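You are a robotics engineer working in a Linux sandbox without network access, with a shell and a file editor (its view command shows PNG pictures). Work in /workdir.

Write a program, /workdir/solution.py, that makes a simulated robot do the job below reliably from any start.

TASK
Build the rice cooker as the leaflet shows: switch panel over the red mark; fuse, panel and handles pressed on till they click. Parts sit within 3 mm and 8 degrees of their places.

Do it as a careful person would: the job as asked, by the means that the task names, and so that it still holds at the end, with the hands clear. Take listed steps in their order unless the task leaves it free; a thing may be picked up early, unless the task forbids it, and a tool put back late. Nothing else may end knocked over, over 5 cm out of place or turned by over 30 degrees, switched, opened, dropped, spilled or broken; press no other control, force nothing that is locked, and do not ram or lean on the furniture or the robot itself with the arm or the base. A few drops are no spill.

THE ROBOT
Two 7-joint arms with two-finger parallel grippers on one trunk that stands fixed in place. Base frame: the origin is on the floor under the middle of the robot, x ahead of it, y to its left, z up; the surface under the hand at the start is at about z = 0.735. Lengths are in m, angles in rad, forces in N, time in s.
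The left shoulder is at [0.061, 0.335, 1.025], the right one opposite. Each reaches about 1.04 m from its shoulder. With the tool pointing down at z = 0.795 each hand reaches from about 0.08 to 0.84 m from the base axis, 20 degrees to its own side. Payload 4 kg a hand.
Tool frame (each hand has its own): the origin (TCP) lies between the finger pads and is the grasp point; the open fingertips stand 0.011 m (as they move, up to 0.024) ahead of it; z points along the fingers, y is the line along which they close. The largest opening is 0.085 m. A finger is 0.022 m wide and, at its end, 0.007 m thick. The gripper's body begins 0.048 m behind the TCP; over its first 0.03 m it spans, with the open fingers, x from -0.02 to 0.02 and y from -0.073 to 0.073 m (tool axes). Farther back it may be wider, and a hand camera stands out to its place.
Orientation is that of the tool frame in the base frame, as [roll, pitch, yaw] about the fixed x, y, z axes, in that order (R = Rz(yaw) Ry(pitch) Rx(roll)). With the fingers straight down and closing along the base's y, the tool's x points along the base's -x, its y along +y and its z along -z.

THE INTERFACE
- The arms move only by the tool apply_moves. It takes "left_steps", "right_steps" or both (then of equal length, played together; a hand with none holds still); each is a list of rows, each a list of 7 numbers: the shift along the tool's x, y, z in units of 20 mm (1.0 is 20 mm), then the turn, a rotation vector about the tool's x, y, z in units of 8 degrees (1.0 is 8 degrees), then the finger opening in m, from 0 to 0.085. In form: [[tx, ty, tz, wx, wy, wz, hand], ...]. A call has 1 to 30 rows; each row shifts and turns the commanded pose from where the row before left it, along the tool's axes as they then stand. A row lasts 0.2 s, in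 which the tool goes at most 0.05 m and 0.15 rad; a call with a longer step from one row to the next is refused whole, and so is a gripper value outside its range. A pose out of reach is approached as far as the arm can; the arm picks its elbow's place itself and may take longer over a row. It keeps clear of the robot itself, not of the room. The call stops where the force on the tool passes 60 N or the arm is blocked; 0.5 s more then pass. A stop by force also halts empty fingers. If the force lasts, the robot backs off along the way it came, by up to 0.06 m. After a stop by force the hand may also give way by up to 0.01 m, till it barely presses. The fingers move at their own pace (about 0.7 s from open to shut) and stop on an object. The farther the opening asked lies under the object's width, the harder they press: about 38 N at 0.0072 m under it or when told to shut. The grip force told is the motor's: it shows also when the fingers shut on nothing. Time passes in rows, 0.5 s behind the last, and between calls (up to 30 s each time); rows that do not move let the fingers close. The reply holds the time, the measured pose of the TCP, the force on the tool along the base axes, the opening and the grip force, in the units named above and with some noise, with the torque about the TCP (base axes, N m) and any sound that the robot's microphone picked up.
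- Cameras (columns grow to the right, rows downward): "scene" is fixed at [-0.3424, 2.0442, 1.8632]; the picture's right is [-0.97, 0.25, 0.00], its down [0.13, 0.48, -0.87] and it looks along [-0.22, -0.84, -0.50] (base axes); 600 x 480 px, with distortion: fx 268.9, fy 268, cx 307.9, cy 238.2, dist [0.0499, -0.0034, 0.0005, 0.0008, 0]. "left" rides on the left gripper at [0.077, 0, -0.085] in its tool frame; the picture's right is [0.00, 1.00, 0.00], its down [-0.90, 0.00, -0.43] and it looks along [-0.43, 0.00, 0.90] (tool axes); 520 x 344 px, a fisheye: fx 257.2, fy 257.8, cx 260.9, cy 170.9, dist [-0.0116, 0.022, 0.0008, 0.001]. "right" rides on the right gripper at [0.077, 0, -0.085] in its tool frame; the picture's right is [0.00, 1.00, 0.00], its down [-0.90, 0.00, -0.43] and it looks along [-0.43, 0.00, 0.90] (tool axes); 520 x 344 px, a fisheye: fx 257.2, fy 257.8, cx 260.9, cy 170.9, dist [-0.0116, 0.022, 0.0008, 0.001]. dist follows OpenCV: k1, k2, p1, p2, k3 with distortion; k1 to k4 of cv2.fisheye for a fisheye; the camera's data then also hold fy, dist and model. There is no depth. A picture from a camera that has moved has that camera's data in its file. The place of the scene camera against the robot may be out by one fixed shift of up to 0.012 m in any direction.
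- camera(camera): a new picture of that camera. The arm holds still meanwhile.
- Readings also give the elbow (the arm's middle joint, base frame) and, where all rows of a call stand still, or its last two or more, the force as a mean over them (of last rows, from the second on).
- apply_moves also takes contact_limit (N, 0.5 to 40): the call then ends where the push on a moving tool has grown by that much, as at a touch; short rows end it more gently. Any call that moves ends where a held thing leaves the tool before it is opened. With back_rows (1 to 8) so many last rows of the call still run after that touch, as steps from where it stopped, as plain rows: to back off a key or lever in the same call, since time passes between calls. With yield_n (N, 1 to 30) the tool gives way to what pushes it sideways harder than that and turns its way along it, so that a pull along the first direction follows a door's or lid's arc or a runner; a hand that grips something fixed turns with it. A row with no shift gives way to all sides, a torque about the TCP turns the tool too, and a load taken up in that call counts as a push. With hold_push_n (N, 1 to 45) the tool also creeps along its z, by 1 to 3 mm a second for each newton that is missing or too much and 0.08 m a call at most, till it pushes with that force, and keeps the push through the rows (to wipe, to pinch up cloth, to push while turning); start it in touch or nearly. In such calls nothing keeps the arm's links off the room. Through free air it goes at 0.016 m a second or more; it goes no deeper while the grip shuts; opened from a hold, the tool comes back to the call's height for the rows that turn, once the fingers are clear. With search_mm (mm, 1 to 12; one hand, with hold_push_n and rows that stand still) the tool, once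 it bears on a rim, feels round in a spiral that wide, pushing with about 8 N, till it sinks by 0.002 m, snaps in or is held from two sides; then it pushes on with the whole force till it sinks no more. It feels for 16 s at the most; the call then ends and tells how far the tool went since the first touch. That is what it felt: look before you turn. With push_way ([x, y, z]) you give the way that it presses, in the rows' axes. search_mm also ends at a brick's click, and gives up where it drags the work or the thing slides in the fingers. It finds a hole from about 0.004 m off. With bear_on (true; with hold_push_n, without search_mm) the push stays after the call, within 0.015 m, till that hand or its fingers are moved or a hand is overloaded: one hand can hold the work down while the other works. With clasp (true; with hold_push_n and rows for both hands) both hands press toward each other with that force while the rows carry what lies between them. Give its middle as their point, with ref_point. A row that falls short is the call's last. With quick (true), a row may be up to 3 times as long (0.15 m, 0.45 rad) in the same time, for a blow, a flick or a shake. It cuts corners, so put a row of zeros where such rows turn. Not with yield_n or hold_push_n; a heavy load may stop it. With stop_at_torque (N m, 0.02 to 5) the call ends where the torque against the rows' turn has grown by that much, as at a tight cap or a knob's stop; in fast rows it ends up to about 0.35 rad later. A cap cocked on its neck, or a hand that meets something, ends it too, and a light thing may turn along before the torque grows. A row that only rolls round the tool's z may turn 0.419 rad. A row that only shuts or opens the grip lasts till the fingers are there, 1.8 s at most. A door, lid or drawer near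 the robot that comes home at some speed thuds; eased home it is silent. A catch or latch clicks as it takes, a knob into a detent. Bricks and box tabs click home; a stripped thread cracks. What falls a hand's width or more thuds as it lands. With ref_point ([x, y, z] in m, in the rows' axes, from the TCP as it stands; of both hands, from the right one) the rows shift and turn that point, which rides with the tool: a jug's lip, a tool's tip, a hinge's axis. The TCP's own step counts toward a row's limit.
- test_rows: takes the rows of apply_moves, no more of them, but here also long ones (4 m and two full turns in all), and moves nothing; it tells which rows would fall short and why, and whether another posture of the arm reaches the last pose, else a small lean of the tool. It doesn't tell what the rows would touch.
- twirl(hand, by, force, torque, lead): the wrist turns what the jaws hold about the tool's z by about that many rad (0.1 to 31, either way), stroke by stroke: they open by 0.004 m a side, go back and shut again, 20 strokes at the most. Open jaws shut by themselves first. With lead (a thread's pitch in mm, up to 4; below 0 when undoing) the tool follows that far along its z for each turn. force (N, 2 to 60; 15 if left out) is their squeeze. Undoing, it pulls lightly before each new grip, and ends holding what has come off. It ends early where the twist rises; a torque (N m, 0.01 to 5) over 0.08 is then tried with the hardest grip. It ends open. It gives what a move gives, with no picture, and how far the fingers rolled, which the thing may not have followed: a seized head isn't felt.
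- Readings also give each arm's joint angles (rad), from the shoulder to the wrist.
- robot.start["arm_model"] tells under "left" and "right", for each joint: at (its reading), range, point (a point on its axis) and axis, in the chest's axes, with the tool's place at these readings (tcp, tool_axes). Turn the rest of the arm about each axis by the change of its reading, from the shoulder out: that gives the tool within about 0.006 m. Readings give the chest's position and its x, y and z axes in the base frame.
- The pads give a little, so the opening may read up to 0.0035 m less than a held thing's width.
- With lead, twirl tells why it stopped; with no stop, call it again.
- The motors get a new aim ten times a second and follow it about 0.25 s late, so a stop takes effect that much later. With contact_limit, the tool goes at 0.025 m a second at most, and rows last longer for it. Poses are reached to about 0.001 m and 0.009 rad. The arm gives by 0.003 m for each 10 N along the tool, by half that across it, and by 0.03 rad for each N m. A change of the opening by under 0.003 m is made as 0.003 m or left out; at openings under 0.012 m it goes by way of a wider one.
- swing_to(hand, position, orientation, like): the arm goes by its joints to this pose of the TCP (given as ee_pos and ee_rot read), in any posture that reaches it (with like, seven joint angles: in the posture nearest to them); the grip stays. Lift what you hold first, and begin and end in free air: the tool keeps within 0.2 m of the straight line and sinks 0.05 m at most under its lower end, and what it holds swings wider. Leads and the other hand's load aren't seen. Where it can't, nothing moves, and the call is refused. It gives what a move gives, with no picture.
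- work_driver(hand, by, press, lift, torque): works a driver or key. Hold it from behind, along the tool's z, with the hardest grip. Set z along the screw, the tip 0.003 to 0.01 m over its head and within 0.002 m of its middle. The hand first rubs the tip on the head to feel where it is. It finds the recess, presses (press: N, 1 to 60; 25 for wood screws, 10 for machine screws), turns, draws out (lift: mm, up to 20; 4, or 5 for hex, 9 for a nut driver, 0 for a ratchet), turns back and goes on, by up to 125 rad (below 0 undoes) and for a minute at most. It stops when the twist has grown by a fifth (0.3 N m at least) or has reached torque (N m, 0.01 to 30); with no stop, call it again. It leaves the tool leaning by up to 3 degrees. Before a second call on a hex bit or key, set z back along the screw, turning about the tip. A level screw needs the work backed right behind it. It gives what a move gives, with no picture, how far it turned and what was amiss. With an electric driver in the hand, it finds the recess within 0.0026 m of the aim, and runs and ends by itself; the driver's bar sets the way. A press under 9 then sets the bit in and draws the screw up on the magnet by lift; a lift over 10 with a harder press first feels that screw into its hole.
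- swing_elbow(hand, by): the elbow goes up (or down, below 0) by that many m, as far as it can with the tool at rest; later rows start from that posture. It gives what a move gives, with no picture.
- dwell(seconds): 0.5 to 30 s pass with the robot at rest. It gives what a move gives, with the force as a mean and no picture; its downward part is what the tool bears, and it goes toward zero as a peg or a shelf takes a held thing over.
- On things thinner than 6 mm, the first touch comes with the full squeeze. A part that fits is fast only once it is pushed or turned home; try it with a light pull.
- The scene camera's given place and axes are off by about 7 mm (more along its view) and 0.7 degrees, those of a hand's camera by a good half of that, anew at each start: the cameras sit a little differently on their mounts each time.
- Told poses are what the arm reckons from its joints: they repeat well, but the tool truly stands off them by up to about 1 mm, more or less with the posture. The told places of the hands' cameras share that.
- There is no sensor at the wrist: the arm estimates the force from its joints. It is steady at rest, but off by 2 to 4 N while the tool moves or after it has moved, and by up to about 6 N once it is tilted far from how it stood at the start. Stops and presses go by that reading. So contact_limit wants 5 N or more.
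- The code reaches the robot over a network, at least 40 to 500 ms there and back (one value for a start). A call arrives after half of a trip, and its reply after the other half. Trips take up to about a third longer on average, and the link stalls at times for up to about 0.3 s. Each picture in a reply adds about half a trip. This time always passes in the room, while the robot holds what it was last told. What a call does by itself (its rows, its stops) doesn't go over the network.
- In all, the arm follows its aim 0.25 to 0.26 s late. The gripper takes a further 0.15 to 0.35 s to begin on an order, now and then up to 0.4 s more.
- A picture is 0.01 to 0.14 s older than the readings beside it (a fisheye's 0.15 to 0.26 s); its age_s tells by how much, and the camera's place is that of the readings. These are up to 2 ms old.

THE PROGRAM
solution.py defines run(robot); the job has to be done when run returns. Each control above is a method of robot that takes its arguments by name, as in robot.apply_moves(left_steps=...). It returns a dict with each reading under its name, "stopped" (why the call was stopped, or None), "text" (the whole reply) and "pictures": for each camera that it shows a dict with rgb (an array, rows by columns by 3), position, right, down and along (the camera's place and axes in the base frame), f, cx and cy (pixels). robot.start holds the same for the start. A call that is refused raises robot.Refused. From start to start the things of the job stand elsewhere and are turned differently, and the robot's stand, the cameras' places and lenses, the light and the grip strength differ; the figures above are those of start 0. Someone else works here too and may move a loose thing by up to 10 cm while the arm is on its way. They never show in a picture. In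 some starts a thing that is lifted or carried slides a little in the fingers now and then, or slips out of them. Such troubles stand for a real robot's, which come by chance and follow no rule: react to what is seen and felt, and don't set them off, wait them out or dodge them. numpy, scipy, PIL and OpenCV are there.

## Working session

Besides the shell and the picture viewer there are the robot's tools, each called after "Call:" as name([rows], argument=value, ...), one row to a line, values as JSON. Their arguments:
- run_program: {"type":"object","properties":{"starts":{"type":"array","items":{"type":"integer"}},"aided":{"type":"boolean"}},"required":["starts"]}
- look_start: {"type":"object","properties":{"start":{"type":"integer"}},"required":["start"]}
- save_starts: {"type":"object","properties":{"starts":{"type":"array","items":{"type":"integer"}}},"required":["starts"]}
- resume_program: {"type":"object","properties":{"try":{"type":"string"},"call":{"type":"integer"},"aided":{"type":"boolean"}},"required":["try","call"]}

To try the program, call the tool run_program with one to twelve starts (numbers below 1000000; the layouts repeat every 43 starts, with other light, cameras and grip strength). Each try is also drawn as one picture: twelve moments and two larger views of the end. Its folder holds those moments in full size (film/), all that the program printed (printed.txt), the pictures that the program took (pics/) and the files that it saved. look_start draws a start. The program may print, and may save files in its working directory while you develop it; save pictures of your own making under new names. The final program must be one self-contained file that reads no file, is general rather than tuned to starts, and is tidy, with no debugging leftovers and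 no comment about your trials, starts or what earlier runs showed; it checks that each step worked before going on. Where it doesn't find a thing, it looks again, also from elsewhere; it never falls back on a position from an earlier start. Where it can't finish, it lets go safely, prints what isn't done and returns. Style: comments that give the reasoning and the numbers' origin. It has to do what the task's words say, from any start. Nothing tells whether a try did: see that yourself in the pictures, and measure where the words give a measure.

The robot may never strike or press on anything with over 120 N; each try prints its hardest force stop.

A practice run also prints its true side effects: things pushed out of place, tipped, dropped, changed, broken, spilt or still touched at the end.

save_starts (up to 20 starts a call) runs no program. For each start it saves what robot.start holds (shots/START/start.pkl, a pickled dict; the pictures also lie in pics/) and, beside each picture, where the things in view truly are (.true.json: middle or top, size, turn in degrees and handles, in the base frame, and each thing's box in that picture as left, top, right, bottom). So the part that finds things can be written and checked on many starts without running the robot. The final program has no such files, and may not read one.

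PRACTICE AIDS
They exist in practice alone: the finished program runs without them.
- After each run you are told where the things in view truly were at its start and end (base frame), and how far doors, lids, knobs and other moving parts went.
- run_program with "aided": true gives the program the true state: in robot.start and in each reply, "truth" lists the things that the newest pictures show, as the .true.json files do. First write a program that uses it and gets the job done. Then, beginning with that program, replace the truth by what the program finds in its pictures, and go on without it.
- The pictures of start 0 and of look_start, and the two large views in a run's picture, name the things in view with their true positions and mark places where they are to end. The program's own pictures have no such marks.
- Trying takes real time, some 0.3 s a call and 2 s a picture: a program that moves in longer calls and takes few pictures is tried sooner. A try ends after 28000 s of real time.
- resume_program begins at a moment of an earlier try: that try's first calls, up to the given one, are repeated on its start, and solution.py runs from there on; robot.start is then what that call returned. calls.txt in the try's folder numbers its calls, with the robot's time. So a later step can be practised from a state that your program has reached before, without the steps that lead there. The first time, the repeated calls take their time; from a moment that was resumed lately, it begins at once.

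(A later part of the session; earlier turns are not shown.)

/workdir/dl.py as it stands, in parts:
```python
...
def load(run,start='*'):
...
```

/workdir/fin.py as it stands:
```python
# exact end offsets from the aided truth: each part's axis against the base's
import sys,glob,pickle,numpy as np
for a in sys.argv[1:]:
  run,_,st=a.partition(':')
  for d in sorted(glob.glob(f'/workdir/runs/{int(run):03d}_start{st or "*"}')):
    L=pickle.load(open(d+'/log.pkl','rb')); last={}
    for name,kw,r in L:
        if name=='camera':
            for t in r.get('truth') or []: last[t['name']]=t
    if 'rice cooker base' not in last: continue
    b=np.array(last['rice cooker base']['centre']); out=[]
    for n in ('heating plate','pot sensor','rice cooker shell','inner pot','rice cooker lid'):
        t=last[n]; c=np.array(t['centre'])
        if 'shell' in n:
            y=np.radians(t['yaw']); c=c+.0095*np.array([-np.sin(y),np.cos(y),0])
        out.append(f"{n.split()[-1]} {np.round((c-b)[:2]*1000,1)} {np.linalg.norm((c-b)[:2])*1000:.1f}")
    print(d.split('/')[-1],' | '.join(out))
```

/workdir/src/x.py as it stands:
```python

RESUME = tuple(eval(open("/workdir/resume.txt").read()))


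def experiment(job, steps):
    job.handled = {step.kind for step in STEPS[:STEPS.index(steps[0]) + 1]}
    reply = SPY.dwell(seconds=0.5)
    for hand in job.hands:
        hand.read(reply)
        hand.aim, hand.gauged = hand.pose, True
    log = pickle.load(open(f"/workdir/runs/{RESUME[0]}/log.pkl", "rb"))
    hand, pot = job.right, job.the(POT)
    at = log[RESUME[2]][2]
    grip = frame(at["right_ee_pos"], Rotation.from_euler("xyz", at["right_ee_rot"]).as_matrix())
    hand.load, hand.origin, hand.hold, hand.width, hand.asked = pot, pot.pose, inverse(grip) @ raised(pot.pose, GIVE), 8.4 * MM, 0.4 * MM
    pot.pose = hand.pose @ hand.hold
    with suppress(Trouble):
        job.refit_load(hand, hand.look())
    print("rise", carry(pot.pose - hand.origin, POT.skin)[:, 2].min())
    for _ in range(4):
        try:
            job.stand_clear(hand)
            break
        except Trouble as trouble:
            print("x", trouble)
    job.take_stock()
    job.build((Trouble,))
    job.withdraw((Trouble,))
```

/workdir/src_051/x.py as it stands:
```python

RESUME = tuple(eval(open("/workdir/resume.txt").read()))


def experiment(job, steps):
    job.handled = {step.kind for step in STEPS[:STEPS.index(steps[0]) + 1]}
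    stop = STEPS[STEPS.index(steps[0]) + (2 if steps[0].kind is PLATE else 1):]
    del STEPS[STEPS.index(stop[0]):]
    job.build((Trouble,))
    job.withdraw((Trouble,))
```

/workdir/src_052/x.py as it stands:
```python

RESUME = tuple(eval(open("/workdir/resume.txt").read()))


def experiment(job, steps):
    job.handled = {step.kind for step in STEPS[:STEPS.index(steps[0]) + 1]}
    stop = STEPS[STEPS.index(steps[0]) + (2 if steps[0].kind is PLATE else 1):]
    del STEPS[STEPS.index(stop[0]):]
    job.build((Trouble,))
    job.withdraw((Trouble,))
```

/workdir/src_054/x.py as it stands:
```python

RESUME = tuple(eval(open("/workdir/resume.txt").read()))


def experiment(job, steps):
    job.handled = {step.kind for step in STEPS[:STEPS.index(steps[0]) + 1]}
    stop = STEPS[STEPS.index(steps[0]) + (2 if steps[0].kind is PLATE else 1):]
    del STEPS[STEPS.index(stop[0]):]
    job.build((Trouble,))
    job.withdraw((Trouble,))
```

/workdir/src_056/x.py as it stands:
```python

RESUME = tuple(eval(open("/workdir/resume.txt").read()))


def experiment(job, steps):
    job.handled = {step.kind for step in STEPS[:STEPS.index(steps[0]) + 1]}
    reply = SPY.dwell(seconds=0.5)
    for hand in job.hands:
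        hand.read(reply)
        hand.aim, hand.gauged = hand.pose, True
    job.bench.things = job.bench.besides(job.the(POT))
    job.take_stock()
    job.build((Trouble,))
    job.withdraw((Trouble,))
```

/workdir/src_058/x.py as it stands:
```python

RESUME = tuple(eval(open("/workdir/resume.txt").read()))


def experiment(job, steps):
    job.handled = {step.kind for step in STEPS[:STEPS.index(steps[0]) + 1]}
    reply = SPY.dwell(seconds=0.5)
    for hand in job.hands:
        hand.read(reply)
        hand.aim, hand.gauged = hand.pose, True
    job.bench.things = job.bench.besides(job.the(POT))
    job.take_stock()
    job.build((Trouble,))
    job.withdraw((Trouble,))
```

```bash
cd /workdir && cut -c1-200 runs/060_start395/dev.txt | head -40; head -24 runs/060_start395/calls.txt | tail -3;  python - <<'E'
import pickle,numpy as np
L=pickle.load(open('/workdir/runs/060_start395/log.pkl','rb'))
for i,(n,k,r) in enumerate(L[:30]):
    print(i,n,np.round(np.array(r['right_ee_pos'])*1000),r['right_opening'],np.round(r['right_ft_force'],1),(r.get('stopped') or '')[:50],r.get('heard',''))
E
```

```text
  [658] load pot 0.16/186 d[1.1 0.4 0.2] r[-0.3  0.7  0. ] | t-e [-30.  -20.6  24.5] tilt 22
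rise 0.14341982344654639
  put back 275 74 0.0065
  [689] still shell 0.85/1851 d[ 1.  -0.3  0. ] r[0.  0.  1.4] | t-e [0.3 0.1 0. ] tilt 0
   still inner pot [  0.81 859.  ]
   still lid [  0.97 590.  ]
  check  (0)
  [695] host shell 0.92/305 d[0.2 0.6 0. ] r[0.  0.  0.1] | t-e [ 0.1 -0.5  0. ] tilt 0
  [695] host plate 0.98/181 d[-0.3  0.5  0. ] r[ 0.   0.  -1.1] | t-e [-0.6 -0.  -0.2] tilt 0
  check  (1)
  [700] host shell 0.88/281 d[-0.1 -0.7  0. ] r[0.  0.  0.1] | t-e [0.2 0.3 0. ] tilt 0
  [700] host plate 0.96/170 d[-0.3  0.   0. ] r[ 0.   0.  -0.2] | t-e [-0.3 -0.  -0.2] tilt 0
  centre shell [-0.7  0.3] [-0.9  1. ] [-0.8  0.6]
  check  (1)
  [707] host shell 0.66/145 d[ 0.1 -0.5  0. ] r[0. 0. 0.] | t-e [0.1 0.8 0. ] tilt 0
  shove right 0
  check  (0)
  [717] host shell 0.90/301 d[0.2 1.4 0. ] r[ 0.   0.  -0.1] | t-e [-0.  -0.6  0. ] tilt 0
  [717] host plate 0.98/181 d[0.5 0.1 0. ] r[0.  0.  0.1] | t-e [-0.7 -0.1 -0.2] tilt 0
  check  (1)
  [722] host shell 0.90/281 d[-0.3 -1.   0. ] r[0.  0.  0.1] | t-e [0.3 0.4 0. ] tilt 0
  [722] host plate 0.95/173 d[-0.6 -0.3  0. ] r[0.  0.  0.1] | t-e [-0.1  0.2 -0.2] tilt 0
  centre shell [-0.7  0.1] [-1.   0.9] [-0.8  0.5]
  check  (1)
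  [729] host shell 0.75/154 d[-0.2 -0.3  0. ] r[ 0.   0.  -0.1] | t-e [0.5 0.7 0. ] tilt 0
  shove right 0
  check  (0)
  [739] host shell 0.76/294 d[-0.8  1.8  0. ] r[0.  0.  0.1] | t-e [ 0.3 -0.1  0. ] tilt 0
  [739] host plate 0.98/180 d[ 0.5 -0.   0. ] r[ 0.   0.  -0.1] | t-e [-0.7  0.2 -0.2] tilt 0
  check  (1)
  [744] host shell 0.86/299 d[-0.1 -0.8  0. ] r[0.  0.  0.1] | t-e [0.4 0.7 0. ] tilt 0
  [744] host plate 0.96/171 d[-0.4  0.1  0. ] r[ 0.  0. -0.] | t-e [-0.3  0.1 -0.2] tilt 0
  centre shell [ 0.6 -0.7] [0.3 0.2] [ 0.4 -0.2]
[744] t=1578 inner pot SEAT right w8 [ 746. -369.  780.] h-90 l15 -> [668. -92. 786.] h-97 l15
  check  (0)
  [749] host shell 0.86/396 d[-0.5 -0.1  0. ] r[0.  0.  0.1] | t-e [0.9 0.8 0. ] tilt 0
  check  (1)
  [755] loose pot 0.83/230 d[-0.2  0.2  0. ] r[0. 0. 0.] | t-e [ 1.2 -0.3  0.3] tilt 0
  [760] load pot 0.87/182 d[0.6 0.2 0.1] r[-0.2  0.1  0. ] | t-e [-0.4  0.3  0.9] tilt 0
  [765] load pot 0.80/182 d[ 0.2 -0.1 -0.1] r[0.1 0.1 0. ] | t-e [-0.5  1.   0.7] tilt 0
22 51.4 s apply_moves
23 51.8 s camera
24 87.4 s apply_moves
0 start [ 591. -102.  974.] 0.0073 [-3.8  0.3  1.8]  
1 dwell [ 591. -102.  974.] 0.0073 [-3.8  0.3  1.7]  Traceback (most recent call last):
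  File "<stdin>", line 4, in <module>
KeyError: 'right_ee_pos'
```

View /workdir/runs/060_start395/film.png

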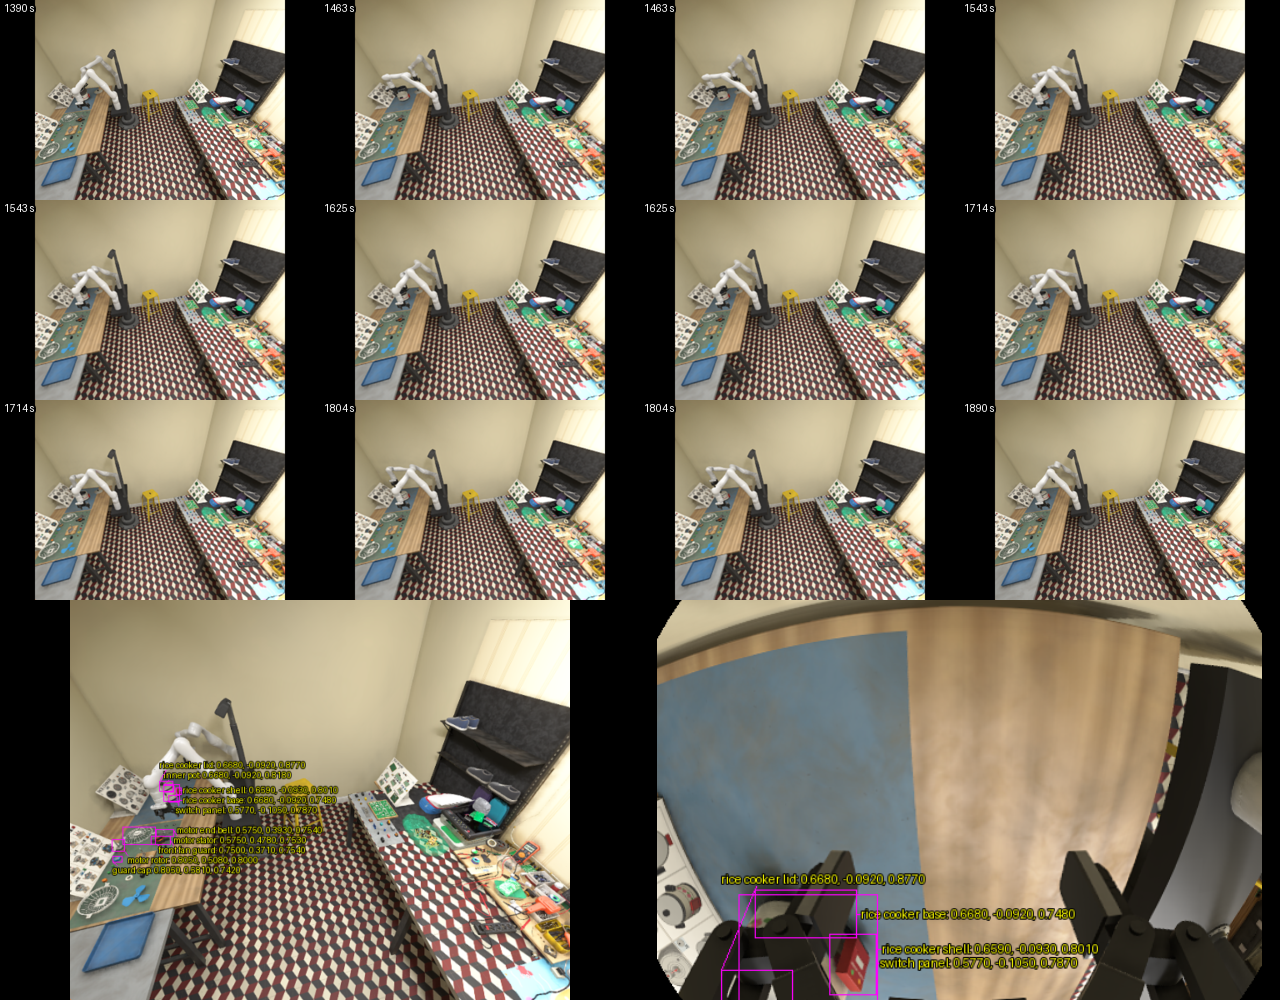

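```bash
cd /workdir && python - <<'E'
import pickle,numpy as np
L=pickle.load(open('/workdir/runs/060_start395/log.pkl','rb'))
for i,(n,k,r) in enumerate(L[:24]):
    if 'right_ee_pos' in r: print(i,n,np.round(np.array(r['right_ee_pos'])*1000),r['right_opening'],np.round(r['right_ft_force'],1),(r.get('stopped') or '')[:50],r.get('heard',''))
E
sed -i 's/^    job.take_stock()$/    job.take_stock(); del STEPS[-1]/' src/x.py && sh b.sh x
```

```text
0 start [ 591. -102.  974.] 0.0073 [-3.8  0.3  1.8]  
1 dwell [ 591. -102.  974.] 0.0073 [-3.8  0.3  1.7]  
3 apply_moves [ 592. -103. 1051.] 0.0065 [-1.2 -0.6 -3.8]  
4 apply_moves [ 666. -359. 1054.] 0.0065 [-0.8  0.5 -2.2]  
5 apply_moves [ 666. -359.  995.] 0.0065 [-0.4 -2.4 -3.4]  
6 apply_moves [ 666. -359.  936.] 0.0065 [-1.4  0.5 -3.8]  
7 apply_moves [ 665. -359.  904.] 0.0065 [-2.8  0.2 -2.4] stopped in row 19 (right hand): the force on the t 
8 apply_moves [ 665. -359.  914.] 0.0065 [-0.9  0.4 -3.8]  
9 apply_moves [ 738. -358.  913.] 0.0065 [-3.3  0.8 -2.1]  
10 apply_moves [ 666. -360.  850.] 0.0073 [-4.2 -3.8  5.9]  
11 apply_moves [ 666. -358.  844.] 0.0073 [-2.8  0.4  0.7] stopped in row 5 (right hand): the force on the to 
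12 apply_moves [ 666. -358.  843.] 0.0189 [-2.5  0.5 -1. ]  
13 apply_moves [ 654. -358.  887.] 0.0189 [-0.5  0.  -1. ]  
14 apply_moves [ 654. -358.  887.] 0.0853 [-0.5  0.  -0.9]  
17 apply_moves [ 470. -204.  975.] 0.0853 [-0.7 -0.8 -1.4]  
19 apply_moves [ 630. -336.  975.] 0.0853 [-2.8 -3.  -0.9]  
21 apply_moves [ 721. -199.  975.] 0.0853 [-0.6 -0.8 -1.6]  
23 apply_moves [ 520. -126.  974.] 0.0853 [-2.2 -0.7 -0.1]  
```

Call:
resume_program(try="058_start395", call=673, aided=true)

```text
start 395: the program ran to its end; ended at 1588 s after 100 calls; force stops 0; side effects: none; picture: runs/061_start395/film.png
truly, at the start (base frame, m): rice cooker base middle [0.667, -0.092, 0.748], turned -85.0 degrees; ceramic post middle [0.703, -0.248, 0.746], turned 163.0 degrees; ceramic post middle [0.525, 0.036, 0.746], turned -56.0 degrees; ceramic post middle [0.625, 0.025, 0.746], turned -84.0 degrees; switch arm middle [0.53, -0.102, 0.739], turned 35.0 degrees; sensor spring middle [0.663, -0.226, 0.741], turned 81.0 degrees; heating plate middle [0.411, 0.12, 0.745], turned 42.0 degrees; pot sensor middle [0.793, -0.138, 0.743], turned -96.0 degrees; rice cooker shell middle [0.751, 0.13, 0.785], turned -90.0 degrees; inner pot middle [0.74, -0.359, 0.78], turned -85.0 degrees; rice cooker lid middle [0.464, -0.278, 0.756], turned -102.0 degrees; switch panel middle [0.77, -0.222, 0.743], turned -40.0 degrees; side handle middle [0.59, 0.185, 0.744], turned -179.0 degrees; side handle middle [0.424, -0.14, 0.744], turned -143.0 degrees; steel thumb nut middle [0.53, 0.313, 0.741], turned -90.0 degrees; steel thumb nut middle [0.585, 0.313, 0.741], turned -90.0 degrees
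truly, at the end (base frame, m): rice cooker base middle [0.668, -0.092, 0.748], turned -85.0 degrees; heating plate middle [0.668, -0.092, 0.764], turned 36.0 degrees; pot sensor middle [0.668, -0.093, 0.771], turned -94.0 degrees; rice cooker shell middle [0.659, -0.093, 0.801], turned -83.0 degrees; inner pot middle [0.668, -0.093, 0.818], turned -78.0 degrees; rice cooker lid middle [0.464, -0.278, 0.756], turned -102.0 degrees; switch panel middle [0.577, -0.103, 0.787], turned -83.0 degrees; side handle middle [0.657, 0.002, 0.83], turned 97.0 degrees; side handle middle [0.679, -0.186, 0.83], turned -84.0 degrees; motor end bell middle [0.575, 0.393, 0.754], turned 0.0 degrees; motor stator middle [0.575, 0.478, 0.753], turned 0.0 degrees; steel thumb nut middle [0.53, 0.313, 0.741], turned -90.0 degrees; steel thumb nut middle [0.585, 0.313, 0.741], turned -90.0 degrees; front fan guard middle [0.75, 0.371, 0.754], turned 0.0 degrees; motor rotor middle [0.805, 0.508, 0.8], turned -90.0 degrees; guard cap middle [0.805, 0.581, 0.742], turned -90.0 degrees
end 756 1588 left 0
```

```bash
cd /workdir && cut -c1-160 runs/061_start395/dev.txt | head -8; cp src/x.py x_hung.py; cp x_old.py src/x.py; sh b.sh; cp -r src src_061
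```

```text
  [658] load pot 0.88/197 d[-1.  -5.8 14.8] r[ 5.  -0.1 -0. ] | t-e [-0.6  1.1  0.5] tilt 5
rise -0.00044007373677392055
  put back 5 1 0.0081
  [682] still shell 0.82/1847 d[0.  0.8 0. ] r[ 0.  0. -0.] | t-e [ 0.3 -0.2  0. ] tilt 0
   still inner pot [  0.86 889.  ]
   still lid [  0.96 593.  ]
  check  (0)
  [688] host shell 0.81/307 d[0.1 0.4 0. ] r[0. 0. 0.] | t-e [ 0.2 -0.6  0. ] tilt 0
```

Call:
run_program(starts=[407,408,409,410,411,412,413,414,415,416,417,418], aided=true)

```text
start 407: the program ran to its end; ended at 1238 s after 718 calls; force stops 0; side effects: none; picture: runs/062_start407/film.png
truly, at the start (base frame, m): rice cooker base middle [0.643, -0.086, 0.748], turned 82.0 degrees; ceramic post middle [0.524, -0.109, 0.746], turned -85.0 degrees; ceramic post middle [0.769, 0.007, 0.746], turned -171.0 degrees; ceramic post middle [0.633, -0.253, 0.746], turned -45.0 degrees; switch arm middle [0.494, -0.211, 0.739], turned 162.0 degrees; sensor spring middle [0.454, -0.049, 0.741], turned -53.0 degrees; heating plate middle [0.406, 0.179, 0.745], turned 52.0 degrees; pot sensor middle [0.355, -0.172, 0.743], turned 84.0 degrees; rice cooker shell middle [0.667, 0.163, 0.785], turned -88.0 degrees; inner pot middle [0.707, -0.374, 0.78], turned 90.0 degrees; rice cooker lid middle [0.504, -0.371, 0.756], turned -83.0 degrees; thermal fuse middle [0.774, -0.048, 0.741], turned -70.0 degrees; switch panel middle [0.558, -0.227, 0.743], turned 2.0 degrees; side handle middle [0.37, 0.027, 0.744], turned -81.0 degrees; side handle middle [0.467, -0.137, 0.744], turned 72.0 degrees; steel thumb nut middle [0.48, 0.313, 0.741], turned -90.0 degrees
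truly, at the end (base frame, m): rice cooker base middle [0.643, -0.085, 0.748], turned 42.0 degrees; switch arm middle [0.662, -0.106, 0.747], turned 42.0 degrees; heating plate middle [0.643, -0.084, 0.764], turned 43.0 degrees; pot sensor middle [0.643, -0.085, 0.771], turned 84.0 degrees; rice cooker shell middle [0.649, -0.091, 0.801], turned 43.0 degrees; inner pot middle [0.642, -0.084, 0.818], turned 88.0 degrees; rice cooker lid middle [0.642, -0.084, 0.877], turned -84.0 degrees; switch panel middle [0.705, -0.151, 0.787], turned 43.0 degrees; side handle middle [0.711, -0.019, 0.83], turned -136.0 degrees; motor end bell middle [0.525, 0.393, 0.754], turned 0.0 degrees; motor stator middle [0.525, 0.478, 0.753], turned 0.0 degrees; front fan guard middle [0.7, 0.371, 0.754], turned 0.0 degrees; motor rotor middle [0.755, 0.508, 0.8], turned -90.0 degrees; guard cap middle [0.755, 0.581, 0.742], turned -90.0 degrees
end 718 1238 left 0

start 408: the program ran to its end; ended at 1198 s after 691 calls; force stops 0; side effects: none; picture: runs/062_start408/film.png
truly, at the start (base frame, m): rice cooker base middle [0.714, -0.155, 0.748], turned -90.0 degrees; ceramic post middle [0.673, -0.045, 0.746], turned 158.0 degrees; ceramic post middle [0.447, -0.11, 0.746], turned -65.0 degrees; ceramic post middle [0.588, -0.081, 0.746], turned -162.0 degrees; switch arm middle [0.427, 0.01, 0.739], turned 54.0 degrees; sensor spring middle [0.535, -0.109, 0.741], turned 159.0 degrees; heating plate middle [0.628, 0.088, 0.745], turned -92.0 degrees; pot sensor middle [0.476, -0.183, 0.743], turned -51.0 degrees; rice cooker shell middle [0.801, 0.08, 0.785], turned -90.0 degrees; inner pot middle [0.799, -0.431, 0.78], turned 89.0 degrees; rice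 cooker lid middle [0.5, -0.418, 0.756], turned 76.0 degrees; thermal fuse middle [0.862, -0.064, 0.741], turned -161.0 degrees; switch panel middle [0.665, -0.346, 0.743], turned -54.0 degrees; side handle middle [0.572, -0.164, 0.744], turned 102.0 degrees; side handle middle [0.586, -0.234, 0.744], turned 86.0 degrees; steel thumb nut middle [0.58, 0.263, 0.741], turned -90.0 degrees
truly, at the end (base frame, m): rice cooker base middle [0.715, -0.155, 0.748], turned -90.0 degrees; rice cooker shell middle [0.706, -0.155, 0.801], turned -90.0 degrees; inner pot middle [0.716, -0.156, 0.818], turned 90.0 degrees; rice cooker lid middle [0.715, -0.155, 0.877], turned 61.0 degrees; switch panel middle [0.624, -0.155, 0.787], turned -90.0 degrees; side handle middle [0.716, -0.061, 0.83], turned 90.0 degrees; side handle middle [0.715, -0.25, 0.83], turned 90.0 degrees; motor end bell middle [0.625, 0.343, 0.754], turned 0.0 degrees; motor stator middle [0.625, 0.428, 0.753], turned 0.0 degrees; front fan guard middle [0.8, 0.321, 0.754], turned 0.0 degrees; motor rotor middle [0.855, 0.458, 0.8], turned -90.0 degrees; guard cap middle [0.855, 0.531, 0.742], turned -90.0 degrees
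end 691 1198 left 0

start 409: the program ran to its end; ended at 1469 s after 810 calls; force stops 0; side effects: none; picture: runs/062_start409/film.png
truly, at the start (base frame, m): rice cooker base middle [0.614, -0.105, 0.748], turned -90.0 degrees; ceramic post middle [0.524, -0.24, 0.746], turned -171.0 degrees; ceramic post middle [0.531, 0.028, 0.746], turned -94.0 degrees; ceramic post middle [0.358, -0.207, 0.746], turned 34.0 degrees; switch arm middle [0.442, -0.227, 0.739], turned 167.0 degrees; sensor spring middle [0.717, 0.002, 0.741], turned 175.0 degrees; heating plate middle [0.501, 0.163, 0.745], turned 80.0 degrees; pot sensor middle [0.736, -0.127, 0.743], turned -4.0 degrees; rice cooker shell middle [0.684, 0.138, 0.785], turned -88.0 degrees; inner pot middle [0.715, -0.36, 0.78], turned -90.0 degrees; rice cooker lid middle [0.498, -0.398, 0.756], turned -154.0 degrees; thermal fuse middle [0.472, -0.09, 0.741], turned -67.0 degrees; switch panel middle [0.731, -0.246, 0.743], turned 156.0 degrees; side handle middle [0.409, -0.125, 0.744], turned 143.0 degrees; side handle middle [0.591, -0.237, 0.744], turned -53.0 degrees; steel thumb nut middle [0.48, 0.313, 0.741], turned -90.0 degrees
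truly, at the end (base frame, m): rice cooker base middle [0.616, -0.105, 0.748], turned -90.0 degrees; heating plate middle [0.617, -0.104, 0.764], turned 30.0 degrees; rice cooker shell middle [0.607, -0.104, 0.801], turned -90.0 degrees; inner pot middle [0.617, -0.104, 0.818], turned -90.0 degrees; rice cooker lid middle [0.616, -0.104, 0.877], turned -152.0 degrees; switch panel middle [0.525, -0.104, 0.787], turned -90.0 degrees; motor end bell middle [0.525, 0.393, 0.754], turned 0.0 degrees; motor stator middle [0.525, 0.478, 0.753], turned 0.0 degrees; steel thumb nut middle [0.535, 0.313, 0.741], turned -90.0 degrees; front fan guard middle [0.7, 0.371, 0.754], turned 0.0 degrees; motor rotor middle [0.755, 0.508, 0.8], turned -90.0 degrees; guard cap middle [0.755, 0.581, 0.742], turned -90.0 degrees
end 810 1469 left 0

start 410: the program ran to its end; ended at 1440 s after 789 calls; force stops 0; side effects: none; picture: runs/062_start410/film.png
truly, at the start (base frame, m): rice cooker base middle [0.624, -0.093, 0.748], turned -97.0 degrees; ceramic post middle [0.353, -0.13, 0.746], turned 110.0 degrees; ceramic post middle [0.479, -0.009, 0.746], turned -45.0 degrees; ceramic post middle [0.507, -0.229, 0.746], turned -159.0 degrees; switch arm middle [0.436, -0.089, 0.739], turned 39.0 degrees; sensor spring middle [0.746, -0.074, 0.741], turned -125.0 degrees; heating plate middle [0.473, 0.097, 0.745], turned -8.0 degrees; pot sensor middle [0.647, -0.237, 0.743], turned -59.0 degrees; rice cooker shell middle [0.691, 0.132, 0.785], turned -85.0 degrees; inner pot middle [0.709, -0.377, 0.78], turned -92.0 degrees; rice cooker lid middle [0.504, -0.358, 0.756], turned -87.0 degrees; thermal fuse middle [0.599, -0.244, 0.741], turned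 -7.0 degrees; switch panel middle [0.721, -0.24, 0.743], turned 9.0 degrees; side handle middle [0.36, -0.178, 0.744], turned -57.0 degrees; side handle middle [0.419, -0.234, 0.744], turned 93.0 degrees; steel thumb nut middle [0.535, 0.313, 0.741], turned -90.0 degrees
truly, at the end (base frame, m): rice cooker base middle [0.625, -0.093, 0.748], turned -97.0 degrees; switch arm middle [0.597, -0.09, 0.747], turned -96.0 degrees; heating plate middle [0.625, -0.094, 0.764], turned 23.0 degrees; pot sensor middle [0.625, -0.094, 0.771], turned -66.0 degrees; rice cooker shell middle [0.615, -0.092, 0.801], turned -97.0 degrees; inner pot middle [0.625, -0.093, 0.818], turned -99.0 degrees; rice cooker lid middle [0.624, -0.093, 0.877], turned -89.0 degrees; switch panel middle [0.534, -0.082, 0.787], turned -96.0 degrees; side handle middle [0.635, 0.001, 0.83], turned -96.0 degrees; side handle middle [0.613, -0.187, 0.83], turned 83.0 degrees; motor end bell middle [0.525, 0.393, 0.754], turned 0.0 degrees; motor stator middle [0.525, 0.478, 0.753], turned 0.0 degrees; steel thumb nut middle [0.48, 0.313, 0.741], turned -90.0 degrees; spacer sleeve middle [0.48, 0.543, 0.741], turned -90.0 degrees; steel thumb nut middle [0.535, 0.313, 0.741], turned -90.0 degrees; front fan guard middle [0.7, 0.371, 0.754], turned 0.0 degrees
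end 789 1440 left 0

start 411: the program ran to its end; ended at 1234 s after 686 calls; force stops 0; side effects: none; picture: runs/062_start411/film.png
truly, at the start (base frame, m): rice cooker base middle [0.657, -0.112, 0.748], turned -88.0 degrees; ceramic post middle [0.532, -0.039, 0.746], turned -34.0 degrees; ceramic post middle [0.532, 0.034, 0.746], turned 165.0 degrees; ceramic post middle [0.475, -0.237, 0.746], turned 106.0 degrees; switch arm middle [0.35, -0.065, 0.739], turned 7.0 degrees; sensor spring middle [0.745, -0.222, 0.741], turned -69.0 degrees; heating plate middle [0.451, 0.162, 0.745], turned -154.0 degrees; pot sensor middle [0.7, -0.233, 0.743], turned 159.0 degrees; rice cooker shell middle [0.688, 0.137, 0.785], turned -93.0 degrees; inner pot middle [0.715, -0.36, 0.78], turned -90.0 degrees; rice cooker lid middle [0.474, -0.392, 0.756], turned -138.0 degrees; thermal fuse middle [0.456, -0.193, 0.741], turned 8.0 degrees; switch panel middle [0.519, -0.116, 0.743], turned -33.0 degrees; side handle middle [0.441, -0.078, 0.744], turned 99.0 degrees; side handle middle [0.444, 0.0, 0.744], turned -58.0 degrees; steel thumb nut middle [0.48, 0.313, 0.741], turned -90.0 degrees
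truly, at the end (base frame, m): rice cooker base middle [0.658, -0.112, 0.748], turned -88.0 degrees; heating plate middle [0.659, -0.112, 0.764], turned 152.0 degrees; rice cooker shell middle [0.651, -0.113, 0.801], turned -87.0 degrees; inner pot middle [0.66, -0.113, 0.818], turned -88.0 degrees; rice cooker lid middle [0.659, -0.113, 0.877], turned -143.0 degrees; switch panel middle [0.568, -0.117, 0.787], turned -87.0 degrees; side handle middle [0.665, -0.207, 0.83], turned 92.0 degrees; motor end bell middle [0.525, 0.393, 0.754], turned 0.0 degrees; motor stator middle [0.525, 0.478, 0.753], turned 0.0 degrees; steel thumb nut middle [0.535, 0.313, 0.741], turned -90.0 degrees; front fan guard middle [0.7, 0.371, 0.754], turned 0.0 degrees; motor rotor middle [0.755, 0.508, 0.8], turned -90.0 degrees; guard cap middle [0.755, 0.581, 0.742], turned -90.0 degrees
end 686 1234 left 0

start 412: the program ran to its end; ended at 1374 s after 715 calls; force stops 0; side effects: none; picture: runs/062_start412/film.png
truly, at the start (base frame, m): rice cooker base middle [0.614, -0.105, 0.748], turned -90.0 degrees; ceramic post middle [0.494, -0.023, 0.746], turned 35.0 degrees; ceramic post middle [0.494, -0.222, 0.746], turned -125.0 degrees; switch arm middle [0.439, -0.167, 0.739], turned 24.0 degrees; sensor spring middle [0.666, 0.015, 0.741], turned -10.0 degrees; heating plate middle [0.441, 0.164, 0.745], turned 147.0 degrees; pot sensor middle [0.629, -0.23, 0.743], turned -164.0 degrees; rice cooker shell middle [0.681, 0.152, 0.785], turned -95.0 degrees; inner pot middle [0.657, -0.342, 0.78], turned 1.0 degrees; rice cooker lid middle [0.424, -0.36, 0.756], turned -9.0 degrees; thermal fuse middle [0.734, -0.103, 0.741], turned 13.0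 degrees; switch panel middle [0.357, -0.088, 0.743], turned -178.0 degrees; side handle middle [0.535, 0.024, 0.744], turned 169.0 degrees; side handle middle [0.438, -0.037, 0.744], turned 152.0 degrees; steel thumb nut middle [0.48, 0.313, 0.741], turned -90.0 degrees; steel thumb nut middle [0.535, 0.313, 0.741], turned -90.0 degrees
truly, at the end (base frame, m): rice cooker base middle [0.615, -0.105, 0.748], turned -90.0 degrees; heating plate middle [0.616, -0.105, 0.764], turned 150.0 degrees; pot sensor middle [0.616, -0.106, 0.771], turned -163.0 degrees; rice cooker shell middle [0.607, -0.105, 0.801], turned -91.0 degrees; inner pot middle [0.616, -0.105, 0.818], turned 0.0 degrees; rice cooker lid middle [0.616, -0.105, 0.877], turned -10.0 degrees; switch panel middle [0.525, -0.104, 0.787], turned -90.0 degrees; side handle middle [0.615, -0.199, 0.83], turned 89.0 degrees; side handle middle [0.617, -0.01, 0.83], turned 89.0 degrees; motor end bell middle [0.525, 0.393, 0.754], turned 0.0 degrees; motor stator middle [0.525, 0.478, 0.753], turned 0.0 degrees; steel thumb nut middle [0.48, 0.313, 0.741], turned -90.0 degrees; steel thumb nut middle [0.535, 0.313, 0.741], turned -90.0 degrees; front fan guard middle [0.7, 0.371, 0.754], turned 0.0 degrees; motor rotor middle [0.755, 0.508, 0.8], turned -90.0 degrees; guard cap middle [0.755, 0.581, 0.742], turned -90.0 degrees
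end 715 1374 left 0

start 413: the program ran to its end; ended at 1334 s after 744 calls; force stops 0; side effects: none; picture: runs/062_start413/film.png
truly, at the start (base frame, m): rice cooker base middle [0.614, -0.105, 0.748], turned -90.0 degrees; ceramic post middle [0.742, -0.106, 0.746], turned -14.0 degrees; ceramic post middle [0.511, 0.263, 0.746], turned -133.0 degrees; ceramic post middle [0.504, -0.025, 0.746], turned 83.0 degrees; switch arm middle [0.427, -0.134, 0.739], turned -4.0 degrees; sensor spring middle [0.484, -0.2, 0.741], turned 93.0 degrees; heating plate middle [0.521, 0.117, 0.745], turned -177.0 degrees; pot sensor middle [0.689, -0.251, 0.743], turned 89.0 degrees; rice cooker shell middle [0.701, 0.13, 0.785], turned -90.0 degrees; inner pot middle [0.71, -0.358, 0.78], turned -92.0 degrees; rice cooker lid middle [0.53, -0.373, 0.756], turned -90.0 degrees; thermal fuse middle [0.742, -0.069, 0.741], turned 163.0 degrees; switch panel middle [0.343, -0.135, 0.743], turned -149.0 degrees; side handle middle [0.373, 0.03, 0.744], turned -155.0 degrees; side handle middle [0.637, -0.23, 0.744], turned -173.0 degrees; steel thumb nut middle [0.535, 0.313, 0.741], turned -90.0 degrees
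truly, at the end (base frame, m): rice cooker base middle [0.615, -0.105, 0.748], turned -89.0 degrees; heating plate middle [0.616, -0.104, 0.764], turned 150.0 degrees; pot sensor middle [0.616, -0.104, 0.771], turned 88.0 degrees; rice cooker shell middle [0.607, -0.104, 0.801], turned -90.0 degrees; rice cooker lid middle [0.616, -0.105, 0.877], turned -90.0 degrees; switch panel middle [0.524, -0.104, 0.787], turned -90.0 degrees; side handle middle [0.616, -0.009, 0.83], turned -90.0 degrees; side handle middle [0.616, -0.198, 0.83], turned -90.0 degrees; motor end bell middle [0.525, 0.393, 0.754], turned 0.0 degrees; motor stator middle [0.525, 0.478, 0.753], turned 0.0 degrees; steel thumb nut middle [0.48, 0.313, 0.741], turned -90.0 degrees; spacer sleeve middle [0.48, 0.543, 0.741], turned -90.0 degrees; steel thumb nut middle [0.535, 0.313, 0.741], turned -90.0 degrees; front fan guard middle [0.7, 0.371, 0.754], turned 0.0 degrees; motor rotor middle [0.755, 0.508, 0.8], turned -90.0 degrees; guard cap middle [0.755, 0.581, 0.742], turned -90.0 degrees
end 744 1334 left 0

start 414: the program ran to its end; ended at 1167 s after 676 calls; force stops 0; side effects: none; picture: runs/062_start414/film.png
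truly, at the start (base frame, m): rice cooker base middle [0.632, -0.083, 0.748], turned 178.0 degrees; ceramic post middle [0.352, 0.07, 0.746], turned 29.0 degrees; ceramic post middle [0.496, 0.002, 0.746], turned 131.0 degrees; ceramic post middle [0.495, -0.15, 0.746], turned -149.0 degrees; switch arm middle [0.363, -0.137, 0.739], turned 166.0 degrees; sensor spring middle [0.716, -0.222, 0.741], turned -17.0 degrees; heating plate middle [0.438, 0.217, 0.745], turned -4.0 degrees; pot sensor middle [0.52, -0.298, 0.743], turned -19.0 degrees; rice cooker shell middle [0.678, 0.161, 0.785], turned -85.0 degrees; inner pot middle [0.706, -0.337, 0.78], turned -96.0 degrees; rice cooker lid middle [0.355, -0.352, 0.756], turned -15.0 degrees; thermal fuse middle [0.419, -0.21, 0.741], turned 32.0 degrees; switch panel middle [0.546, -0.232, 0.743], turned 2.0 degrees; side handle middle [0.458, -0.095, 0.744], turned 15.0 degrees; side handle middle [0.55, -0.357, 0.744], turned -129.0 degrees; steel thumb nut middle [0.535, 0.313, 0.741], turned -90.0 degrees
truly, at the end (base frame, m): rice cooker base middle [0.633, -0.083, 0.748], turned 178.0 degrees; heating plate middle [0.633, -0.083, 0.764], turned -62.0 degrees; rice cooker shell middle [0.633, -0.073, 0.801], turned 178.0 degrees; inner pot middle [0.633, -0.082, 0.818], turned -98.0 degrees; rice cooker lid middle [0.633, -0.082, 0.877], turned -47.0 degrees; switch panel middle [0.636, 0.009, 0.787], turned 179.0 degrees; side handle middle [0.539, -0.08, 0.83], turned -1.0 degrees; motor end bell middle [0.525, 0.393, 0.754], turned 0.0 degrees; motor stator middle [0.525, 0.478, 0.753], turned 0.0 degrees; front fan guard middle [0.7, 0.371, 0.754], turned 0.0 degrees; motor rotor middle [0.755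, 0.508, 0.8], turned -90.0 degrees; guard cap middle [0.755, 0.581, 0.742], turned -90.0 degrees
end 676 1167 left 0

start 415: the program ran to its end; ended at 1828 s after 923 calls; force stops 0; side effects: none; picture: runs/062_start415/film.png
truly, at the start (base frame, m): rice cooker base middle [0.606, -0.121, 0.748], turned -90.0 degrees; ceramic post middle [0.525, 0.066, 0.746], turned 121.0 degrees; ceramic post middle [0.519, 0.024, 0.746], turned 53.0 degrees; ceramic post middle [0.381, -0.17, 0.746], turned -124.0 degrees; switch arm middle [0.739, -0.17, 0.739], turned 162.0 degrees; sensor spring middle [0.61, -0.003, 0.741], turned 96.0 degrees; heating plate middle [0.404, 0.209, 0.745], turned 69.0 degrees; pot sensor middle [0.759, -0.26, 0.743], turned 166.0 degrees; rice cooker shell middle [0.691, 0.131, 0.785], turned -91.0 degrees; inner pot middle [0.622, -0.353, 0.78], turned -98.0 degrees; rice cooker lid middle [0.333, -0.279, 0.756], turned 4.0 degrees; thermal fuse middle [0.513, 0.122, 0.741], turned -9.0 degrees; switch panel middle [0.818, -0.385, 0.743], turned -29.0 degrees; side handle middle [0.399, 0.021, 0.744], turned -155.0 degrees; side handle middle [0.476, -0.147, 0.744], turned -174.0 degrees; steel thumb nut middle [0.535, 0.313, 0.741], turned -90.0 degrees
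truly, at the end (base frame, m): rice cooker base middle [0.607, -0.12, 0.748], turned -90.0 degrees; switch arm middle [0.578, -0.12, 0.747], turned -91.0 degrees; heating plate middle [0.608, -0.12, 0.764], turned 29.0 degrees; pot sensor middle [0.608, -0.12, 0.771], turned 162.0 degrees; rice cooker shell middle [0.598, -0.12, 0.801], turned -92.0 degrees; inner pot middle [0.608, -0.12, 0.818], turned -100.0 degrees; rice cooker lid middle [0.607, -0.12, 0.877], turned 47.0 degrees; switch panel middle [0.516, -0.116, 0.787], turned -91.0 degrees; side handle middle [0.611, -0.026, 0.83], turned -92.0 degrees; side handle middle [0.603, -0.215, 0.83], turned -93.0 degrees; motor end bell middle [0.525, 0.393, 0.754], turned 0.0 degrees; motor stator middle [0.525, 0.478, 0.753], turned 0.0 degrees; steel thumb nut middle [0.48, 0.313, 0.741], turned -90.0 degrees; spacer sleeve middle [0.48, 0.543, 0.741], turned -90.0 degrees; steel thumb nut middle [0.535, 0.313, 0.741], turned -90.0 degrees; front fan guard middle [0.7, 0.371, 0.754], turned 0.0 degrees
end 923 1827 left 0

start 416: the program ran to its end; ended at 1887 s after 1052 calls; force stops 0; side effects: none; picture: runs/062_start416/film.png
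truly, at the start (base frame, m): rice cooker base middle [0.618, -0.103, 0.748], turned -2.0 degrees; ceramic post middle [0.428, -0.089, 0.746], turned 98.0 degrees; ceramic post middle [0.436, -0.124, 0.746], turned -29.0 degrees; ceramic post middle [0.433, -0.234, 0.746], turned 165.0 degrees; switch arm middle [0.476, -0.183, 0.739], turned 0.0 degrees; sensor spring middle [0.547, 0.057, 0.741], turned -51.0 degrees; heating plate middle [0.448, 0.167, 0.745], turned -165.0 degrees; pot sensor middle [0.498, 0.057, 0.743], turned -78.0 degrees; rice cooker shell middle [0.701, 0.13, 0.785], turned -90.0 degrees; inner pot middle [0.7, -0.381, 0.78], turned -90.0 degrees; rice cooker lid middle [0.486, -0.385, 0.756], turned -134.0 degrees; thermal fuse middle [0.738, -0.014, 0.741], turned 27.0 degrees; switch panel middle [0.363, -0.123, 0.743], turned -82.0 degrees; side handle middle [0.482, -0.056, 0.744], turned -36.0 degrees; side handle middle [0.66, -0.23, 0.744], turned -97.0 degrees; steel thumb nut middle [0.48, 0.313, 0.741], turned -90.0 degrees
truly, at the end (base frame, m): rice cooker base middle [0.618, -0.103, 0.748], turned -2.0 degrees; switch arm middle [0.617, -0.131, 0.747], turned -3.0 degrees; heating plate middle [0.619, -0.102, 0.764], turned -122.0 degrees; pot sensor middle [0.619, -0.102, 0.771], turned -78.0 degrees; rice cooker shell middle [0.618, -0.112, 0.801], turned -3.0 degrees; inner pot middle [0.619, -0.102, 0.818], turned -92.0 degrees; rice cooker lid middle [0.619, -0.103, 0.877], turned -136.0 degrees; switch panel middle [0.615, -0.194, 0.787], turned -3.0 degrees; side handle middle [0.524, -0.098, 0.83], turned -3.0 degrees; side handle middle [0.713, -0.107, 0.83], turned 177.0 degrees; motor end bell middle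 [0.525, 0.393, 0.754], turned 0.0 degrees; motor stator middle [0.525, 0.478, 0.753], turned 0.0 degrees; steel thumb nut middle [0.48, 0.313, 0.741], turned -90.0 degrees; steel thumb nut middle [0.535, 0.313, 0.741], turned -90.0 degrees; front fan guard middle [0.7, 0.371, 0.754], turned 0.0 degrees; motor rotor middle [0.755, 0.508, 0.8], turned -90.0 degrees
end 1052 1887 left 0

start 417: the program ran to its end; ended at 1356 s after 806 calls; force stops 0; side effects: none; picture: runs/062_start417/film.png
truly, at the start (base frame, m): rice cooker base middle [0.628, -0.088, 0.748], turned -88.0 degrees; ceramic post middle [0.477, 0.026, 0.746], turned 109.0 degrees; ceramic post middle [0.405, -0.096, 0.746], turned 71.0 degrees; ceramic post middle [0.758, -0.198, 0.746], turned 149.0 degrees; switch arm middle [0.413, -0.184, 0.739], turned -172.0 degrees; sensor spring middle [0.596, -0.225, 0.741], turned -3.0 degrees; heating plate middle [0.368, 0.079, 0.745], turned -67.0 degrees; pot sensor middle [0.544, 0.066, 0.743], turned 35.0 degrees; rice cooker shell middle [0.679, 0.158, 0.785], turned -94.0 degrees; inner pot middle [0.692, -0.384, 0.78], turned -88.0 degrees; rice cooker lid middle [0.469, -0.375, 0.756], turned 137.0 degrees; switch panel middle [0.494, -0.183, 0.743], turned -155.0 degrees; side handle middle [0.5, -0.109, 0.744], turned -78.0 degrees; side handle middle [0.698, -0.219, 0.744], turned 72.0 degrees; steel thumb nut middle [0.535, 0.313, 0.741], turned -90.0 degrees; steel thumb nut middle [0.48, 0.313, 0.741], turned -90.0 degrees
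truly, at the end (base frame, m): rice cooker base middle [0.629, -0.088, 0.748], turned -88.0 degrees; heating plate middle [0.629, -0.088, 0.764], turned -88.0 degrees; pot sensor middle [0.629, -0.087, 0.771], turned 41.0 degrees; rice cooker shell middle [0.621, -0.088, 0.801], turned -88.0 degrees; inner pot middle [0.63, -0.088, 0.818], turned -85.0 degrees; rice cooker lid middle [0.629, -0.088, 0.877], turned 135.0 degrees; switch panel middle [0.538, -0.091, 0.787], turned -88.0 degrees; side handle middle [0.627, 0.007, 0.83], turned -87.0 degrees; motor end bell middle [0.525, 0.393, 0.754], turned 0.0 degrees; motor stator middle [0.525, 0.478, 0.753], turned 0.0 degrees; front fan guard middle [0.7, 0.371, 0.754], turned 0.0 degrees; motor rotor middle [0.755, 0.508, 0.8], turned -90.0 degrees; guard cap middle [0.755, 0.581, 0.742], turned -90.0 degrees
end 806 1356 left 0

start 418: the program ran to its end; ended at 1337 s after 747 calls; force stops 0; side effects: none; picture: runs/062_start418/film.png
truly, at the start (base frame, m): rice cooker base middle [0.634, -0.075, 0.748], turned -90.0 degrees; ceramic post middle [0.449, 0.045, 0.746], turned -25.0 degrees; ceramic post middle [0.382, -0.005, 0.746], turned 176.0 degrees; ceramic post middle [0.422, -0.003, 0.746], turned 8.0 degrees; switch arm middle [0.354, -0.134, 0.739], turned -122.0 degrees; sensor spring middle [0.76, -0.104, 0.741], turned 158.0 degrees; heating plate middle [0.431, 0.188, 0.745], turned 24.0 degrees; pot sensor middle [0.758, -0.185, 0.743], turned 157.0 degrees; rice cooker shell middle [0.673, 0.145, 0.785], turned -94.0 degrees; inner pot middle [0.693, -0.334, 0.78], turned -89.0 degrees; rice cooker lid middle [0.501, -0.349, 0.756], turned -1.0 degrees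; thermal fuse middle [0.758, -0.042, 0.743], turned -106.0 degrees; switch panel middle [0.495, -0.125, 0.743], turned -38.0 degrees; side handle middle [0.523, 0.012, 0.744], turned -2.0 degrees; side handle middle [0.522, -0.23, 0.744], turned 174.0 degrees; steel thumb nut middle [0.48, 0.313, 0.741], turned -90.0 degrees
truly, at the end (base frame, m): rice cooker base middle [0.634, -0.075, 0.748], turned -90.0 degrees; heating plate middle [0.635, -0.074, 0.764], turned 30.0 degrees; rice cooker shell middle [0.625, -0.074, 0.801], turned -89.0 degrees; inner pot middle [0.634, -0.074, 0.818], turned -89.0 degrees; rice cooker lid middle [0.635, -0.075, 0.877], turned -3.0 degrees; switch panel middle [0.543, -0.075, 0.787], turned -89.0 degrees; motor end bell middle [0.525, 0.393, 0.754], turned 0.0 degrees; motor stator middle [0.525, 0.478, 0.753], turned 0.0 degrees; steel thumb nut middle [0.535, 0.313, 0.741], turned -90.0 degrees; front fan guard middle [0.7, 0.371, 0.754], turned 0.0 degrees; motor rotor middle [0.755, 0.508, 0.8], turned -90.0 degrees; guard cap middle [0.755, 0.581, 0.742], turned -90.0 degrees
end 747 1337 left 0
```

```bash
cd /workdir; grep -H "looking again\|put back" runs/062_start*/dev.txt | cut -c10-150; python fin.py 062 2>&1 | tail -30 | cut -c1-220
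```

```text
start409/dev.txt:the switch panel is not where it was; looking again
start410/dev.txt:the switch panel has slipped out of the fingers; looking again
start413/dev.txt:the inner pot has slipped out of the fingers; looking again
start414/dev.txt:the pot sensor is not where it was; looking again
start415/dev.txt:the thermal fuse is not where it was; looking again
start415/dev.txt:the heating plate has slipped out of the fingers; looking again
start415/dev.txt:no grip could bring the switch panel to its seat; looking again
start416/dev.txt:the fingers did not close on the thermal fuse; looking again
start416/dev.txt:the switch panel has slipped out of the fingers; looking again
start416/dev.txt:the switch panel has slipped out of the fingers; looking again
start418/dev.txt:the heating plate has slipped out of the fingers; looking again
062_start407 plate [0. 1.] 1.0 | sensor [0. 0.] 0.0 | shell [-0.5  0.9] 1.1 | pot [-1.  1.] 1.4 | lid [-1.  1.] 1.4
062_start408 plate [1. 0.] 1.0 | sensor [1. 0.] 1.0 | shell [0.5 0. ] 0.5 | pot [ 1. -1.] 1.4 | lid [0. 0.] 0.0
062_start409 plate [1. 1.] 1.4 | sensor [1. 0.] 1.0 | shell [0.5 1. ] 1.1 | pot [1. 1.] 1.4 | lid [0. 1.] 1.0
062_start410 plate [ 0. -1.] 1.0 | sensor [ 0. -1.] 1.0 | shell [-0.6 -0.2] 0.6 | pot [0. 0.] 0.0 | lid [-1.  0.] 1.0
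062_start411 plate [1. 0.] 1.0 | sensor [1. 0.] 1.0 | shell [ 2.5 -0.5] 2.5 | pot [ 2. -1.] 2.2 | lid [ 1. -1.] 1.4
062_start412 plate [1. 0.] 1.0 | sensor [ 1. -1.] 1.4 | shell [ 1.5 -0.2] 1.5 | pot [1. 0.] 1.0 | lid [1. 0.] 1.0
062_start413 plate [1. 1.] 1.4 | sensor [1. 1.] 1.4 | shell [1.5 1. ] 1.8 | pot [1. 0.] 1.0 | lid [1. 0.] 1.0
062_start414 plate [0. 0.] 0.0 | sensor [0. 1.] 1.0 | shell [-0.3  0.5] 0.6 | pot [0. 1.] 1.0 | lid [0. 1.] 1.0
062_start415 plate [1. 0.] 1.0 | sensor [1. 0.] 1.0 | shell [ 0.5 -0.3] 0.6 | pot [1. 0.] 1.0 | lid [0. 0.] 0.0
062_start416 plate [1. 1.] 1.4 | sensor [1. 1.] 1.4 | shell [0.5 0.5] 0.7 | pot [1. 1.] 1.4 | lid [1. 0.] 1.0
062_start417 plate [0. 0.] 0.0 | sensor [0. 1.] 1.0 | shell [1.5 0.3] 1.5 | pot [1. 0.] 1.0 | lid [0. 0.] 0.0
062_start418 plate [1. 1.] 1.4 | sensor [0. 0.] 0.0 | shell [0.5 1.2] 1.3 | pot [0. 1.] 1.0 | lid [1. 0.] 1.0
```

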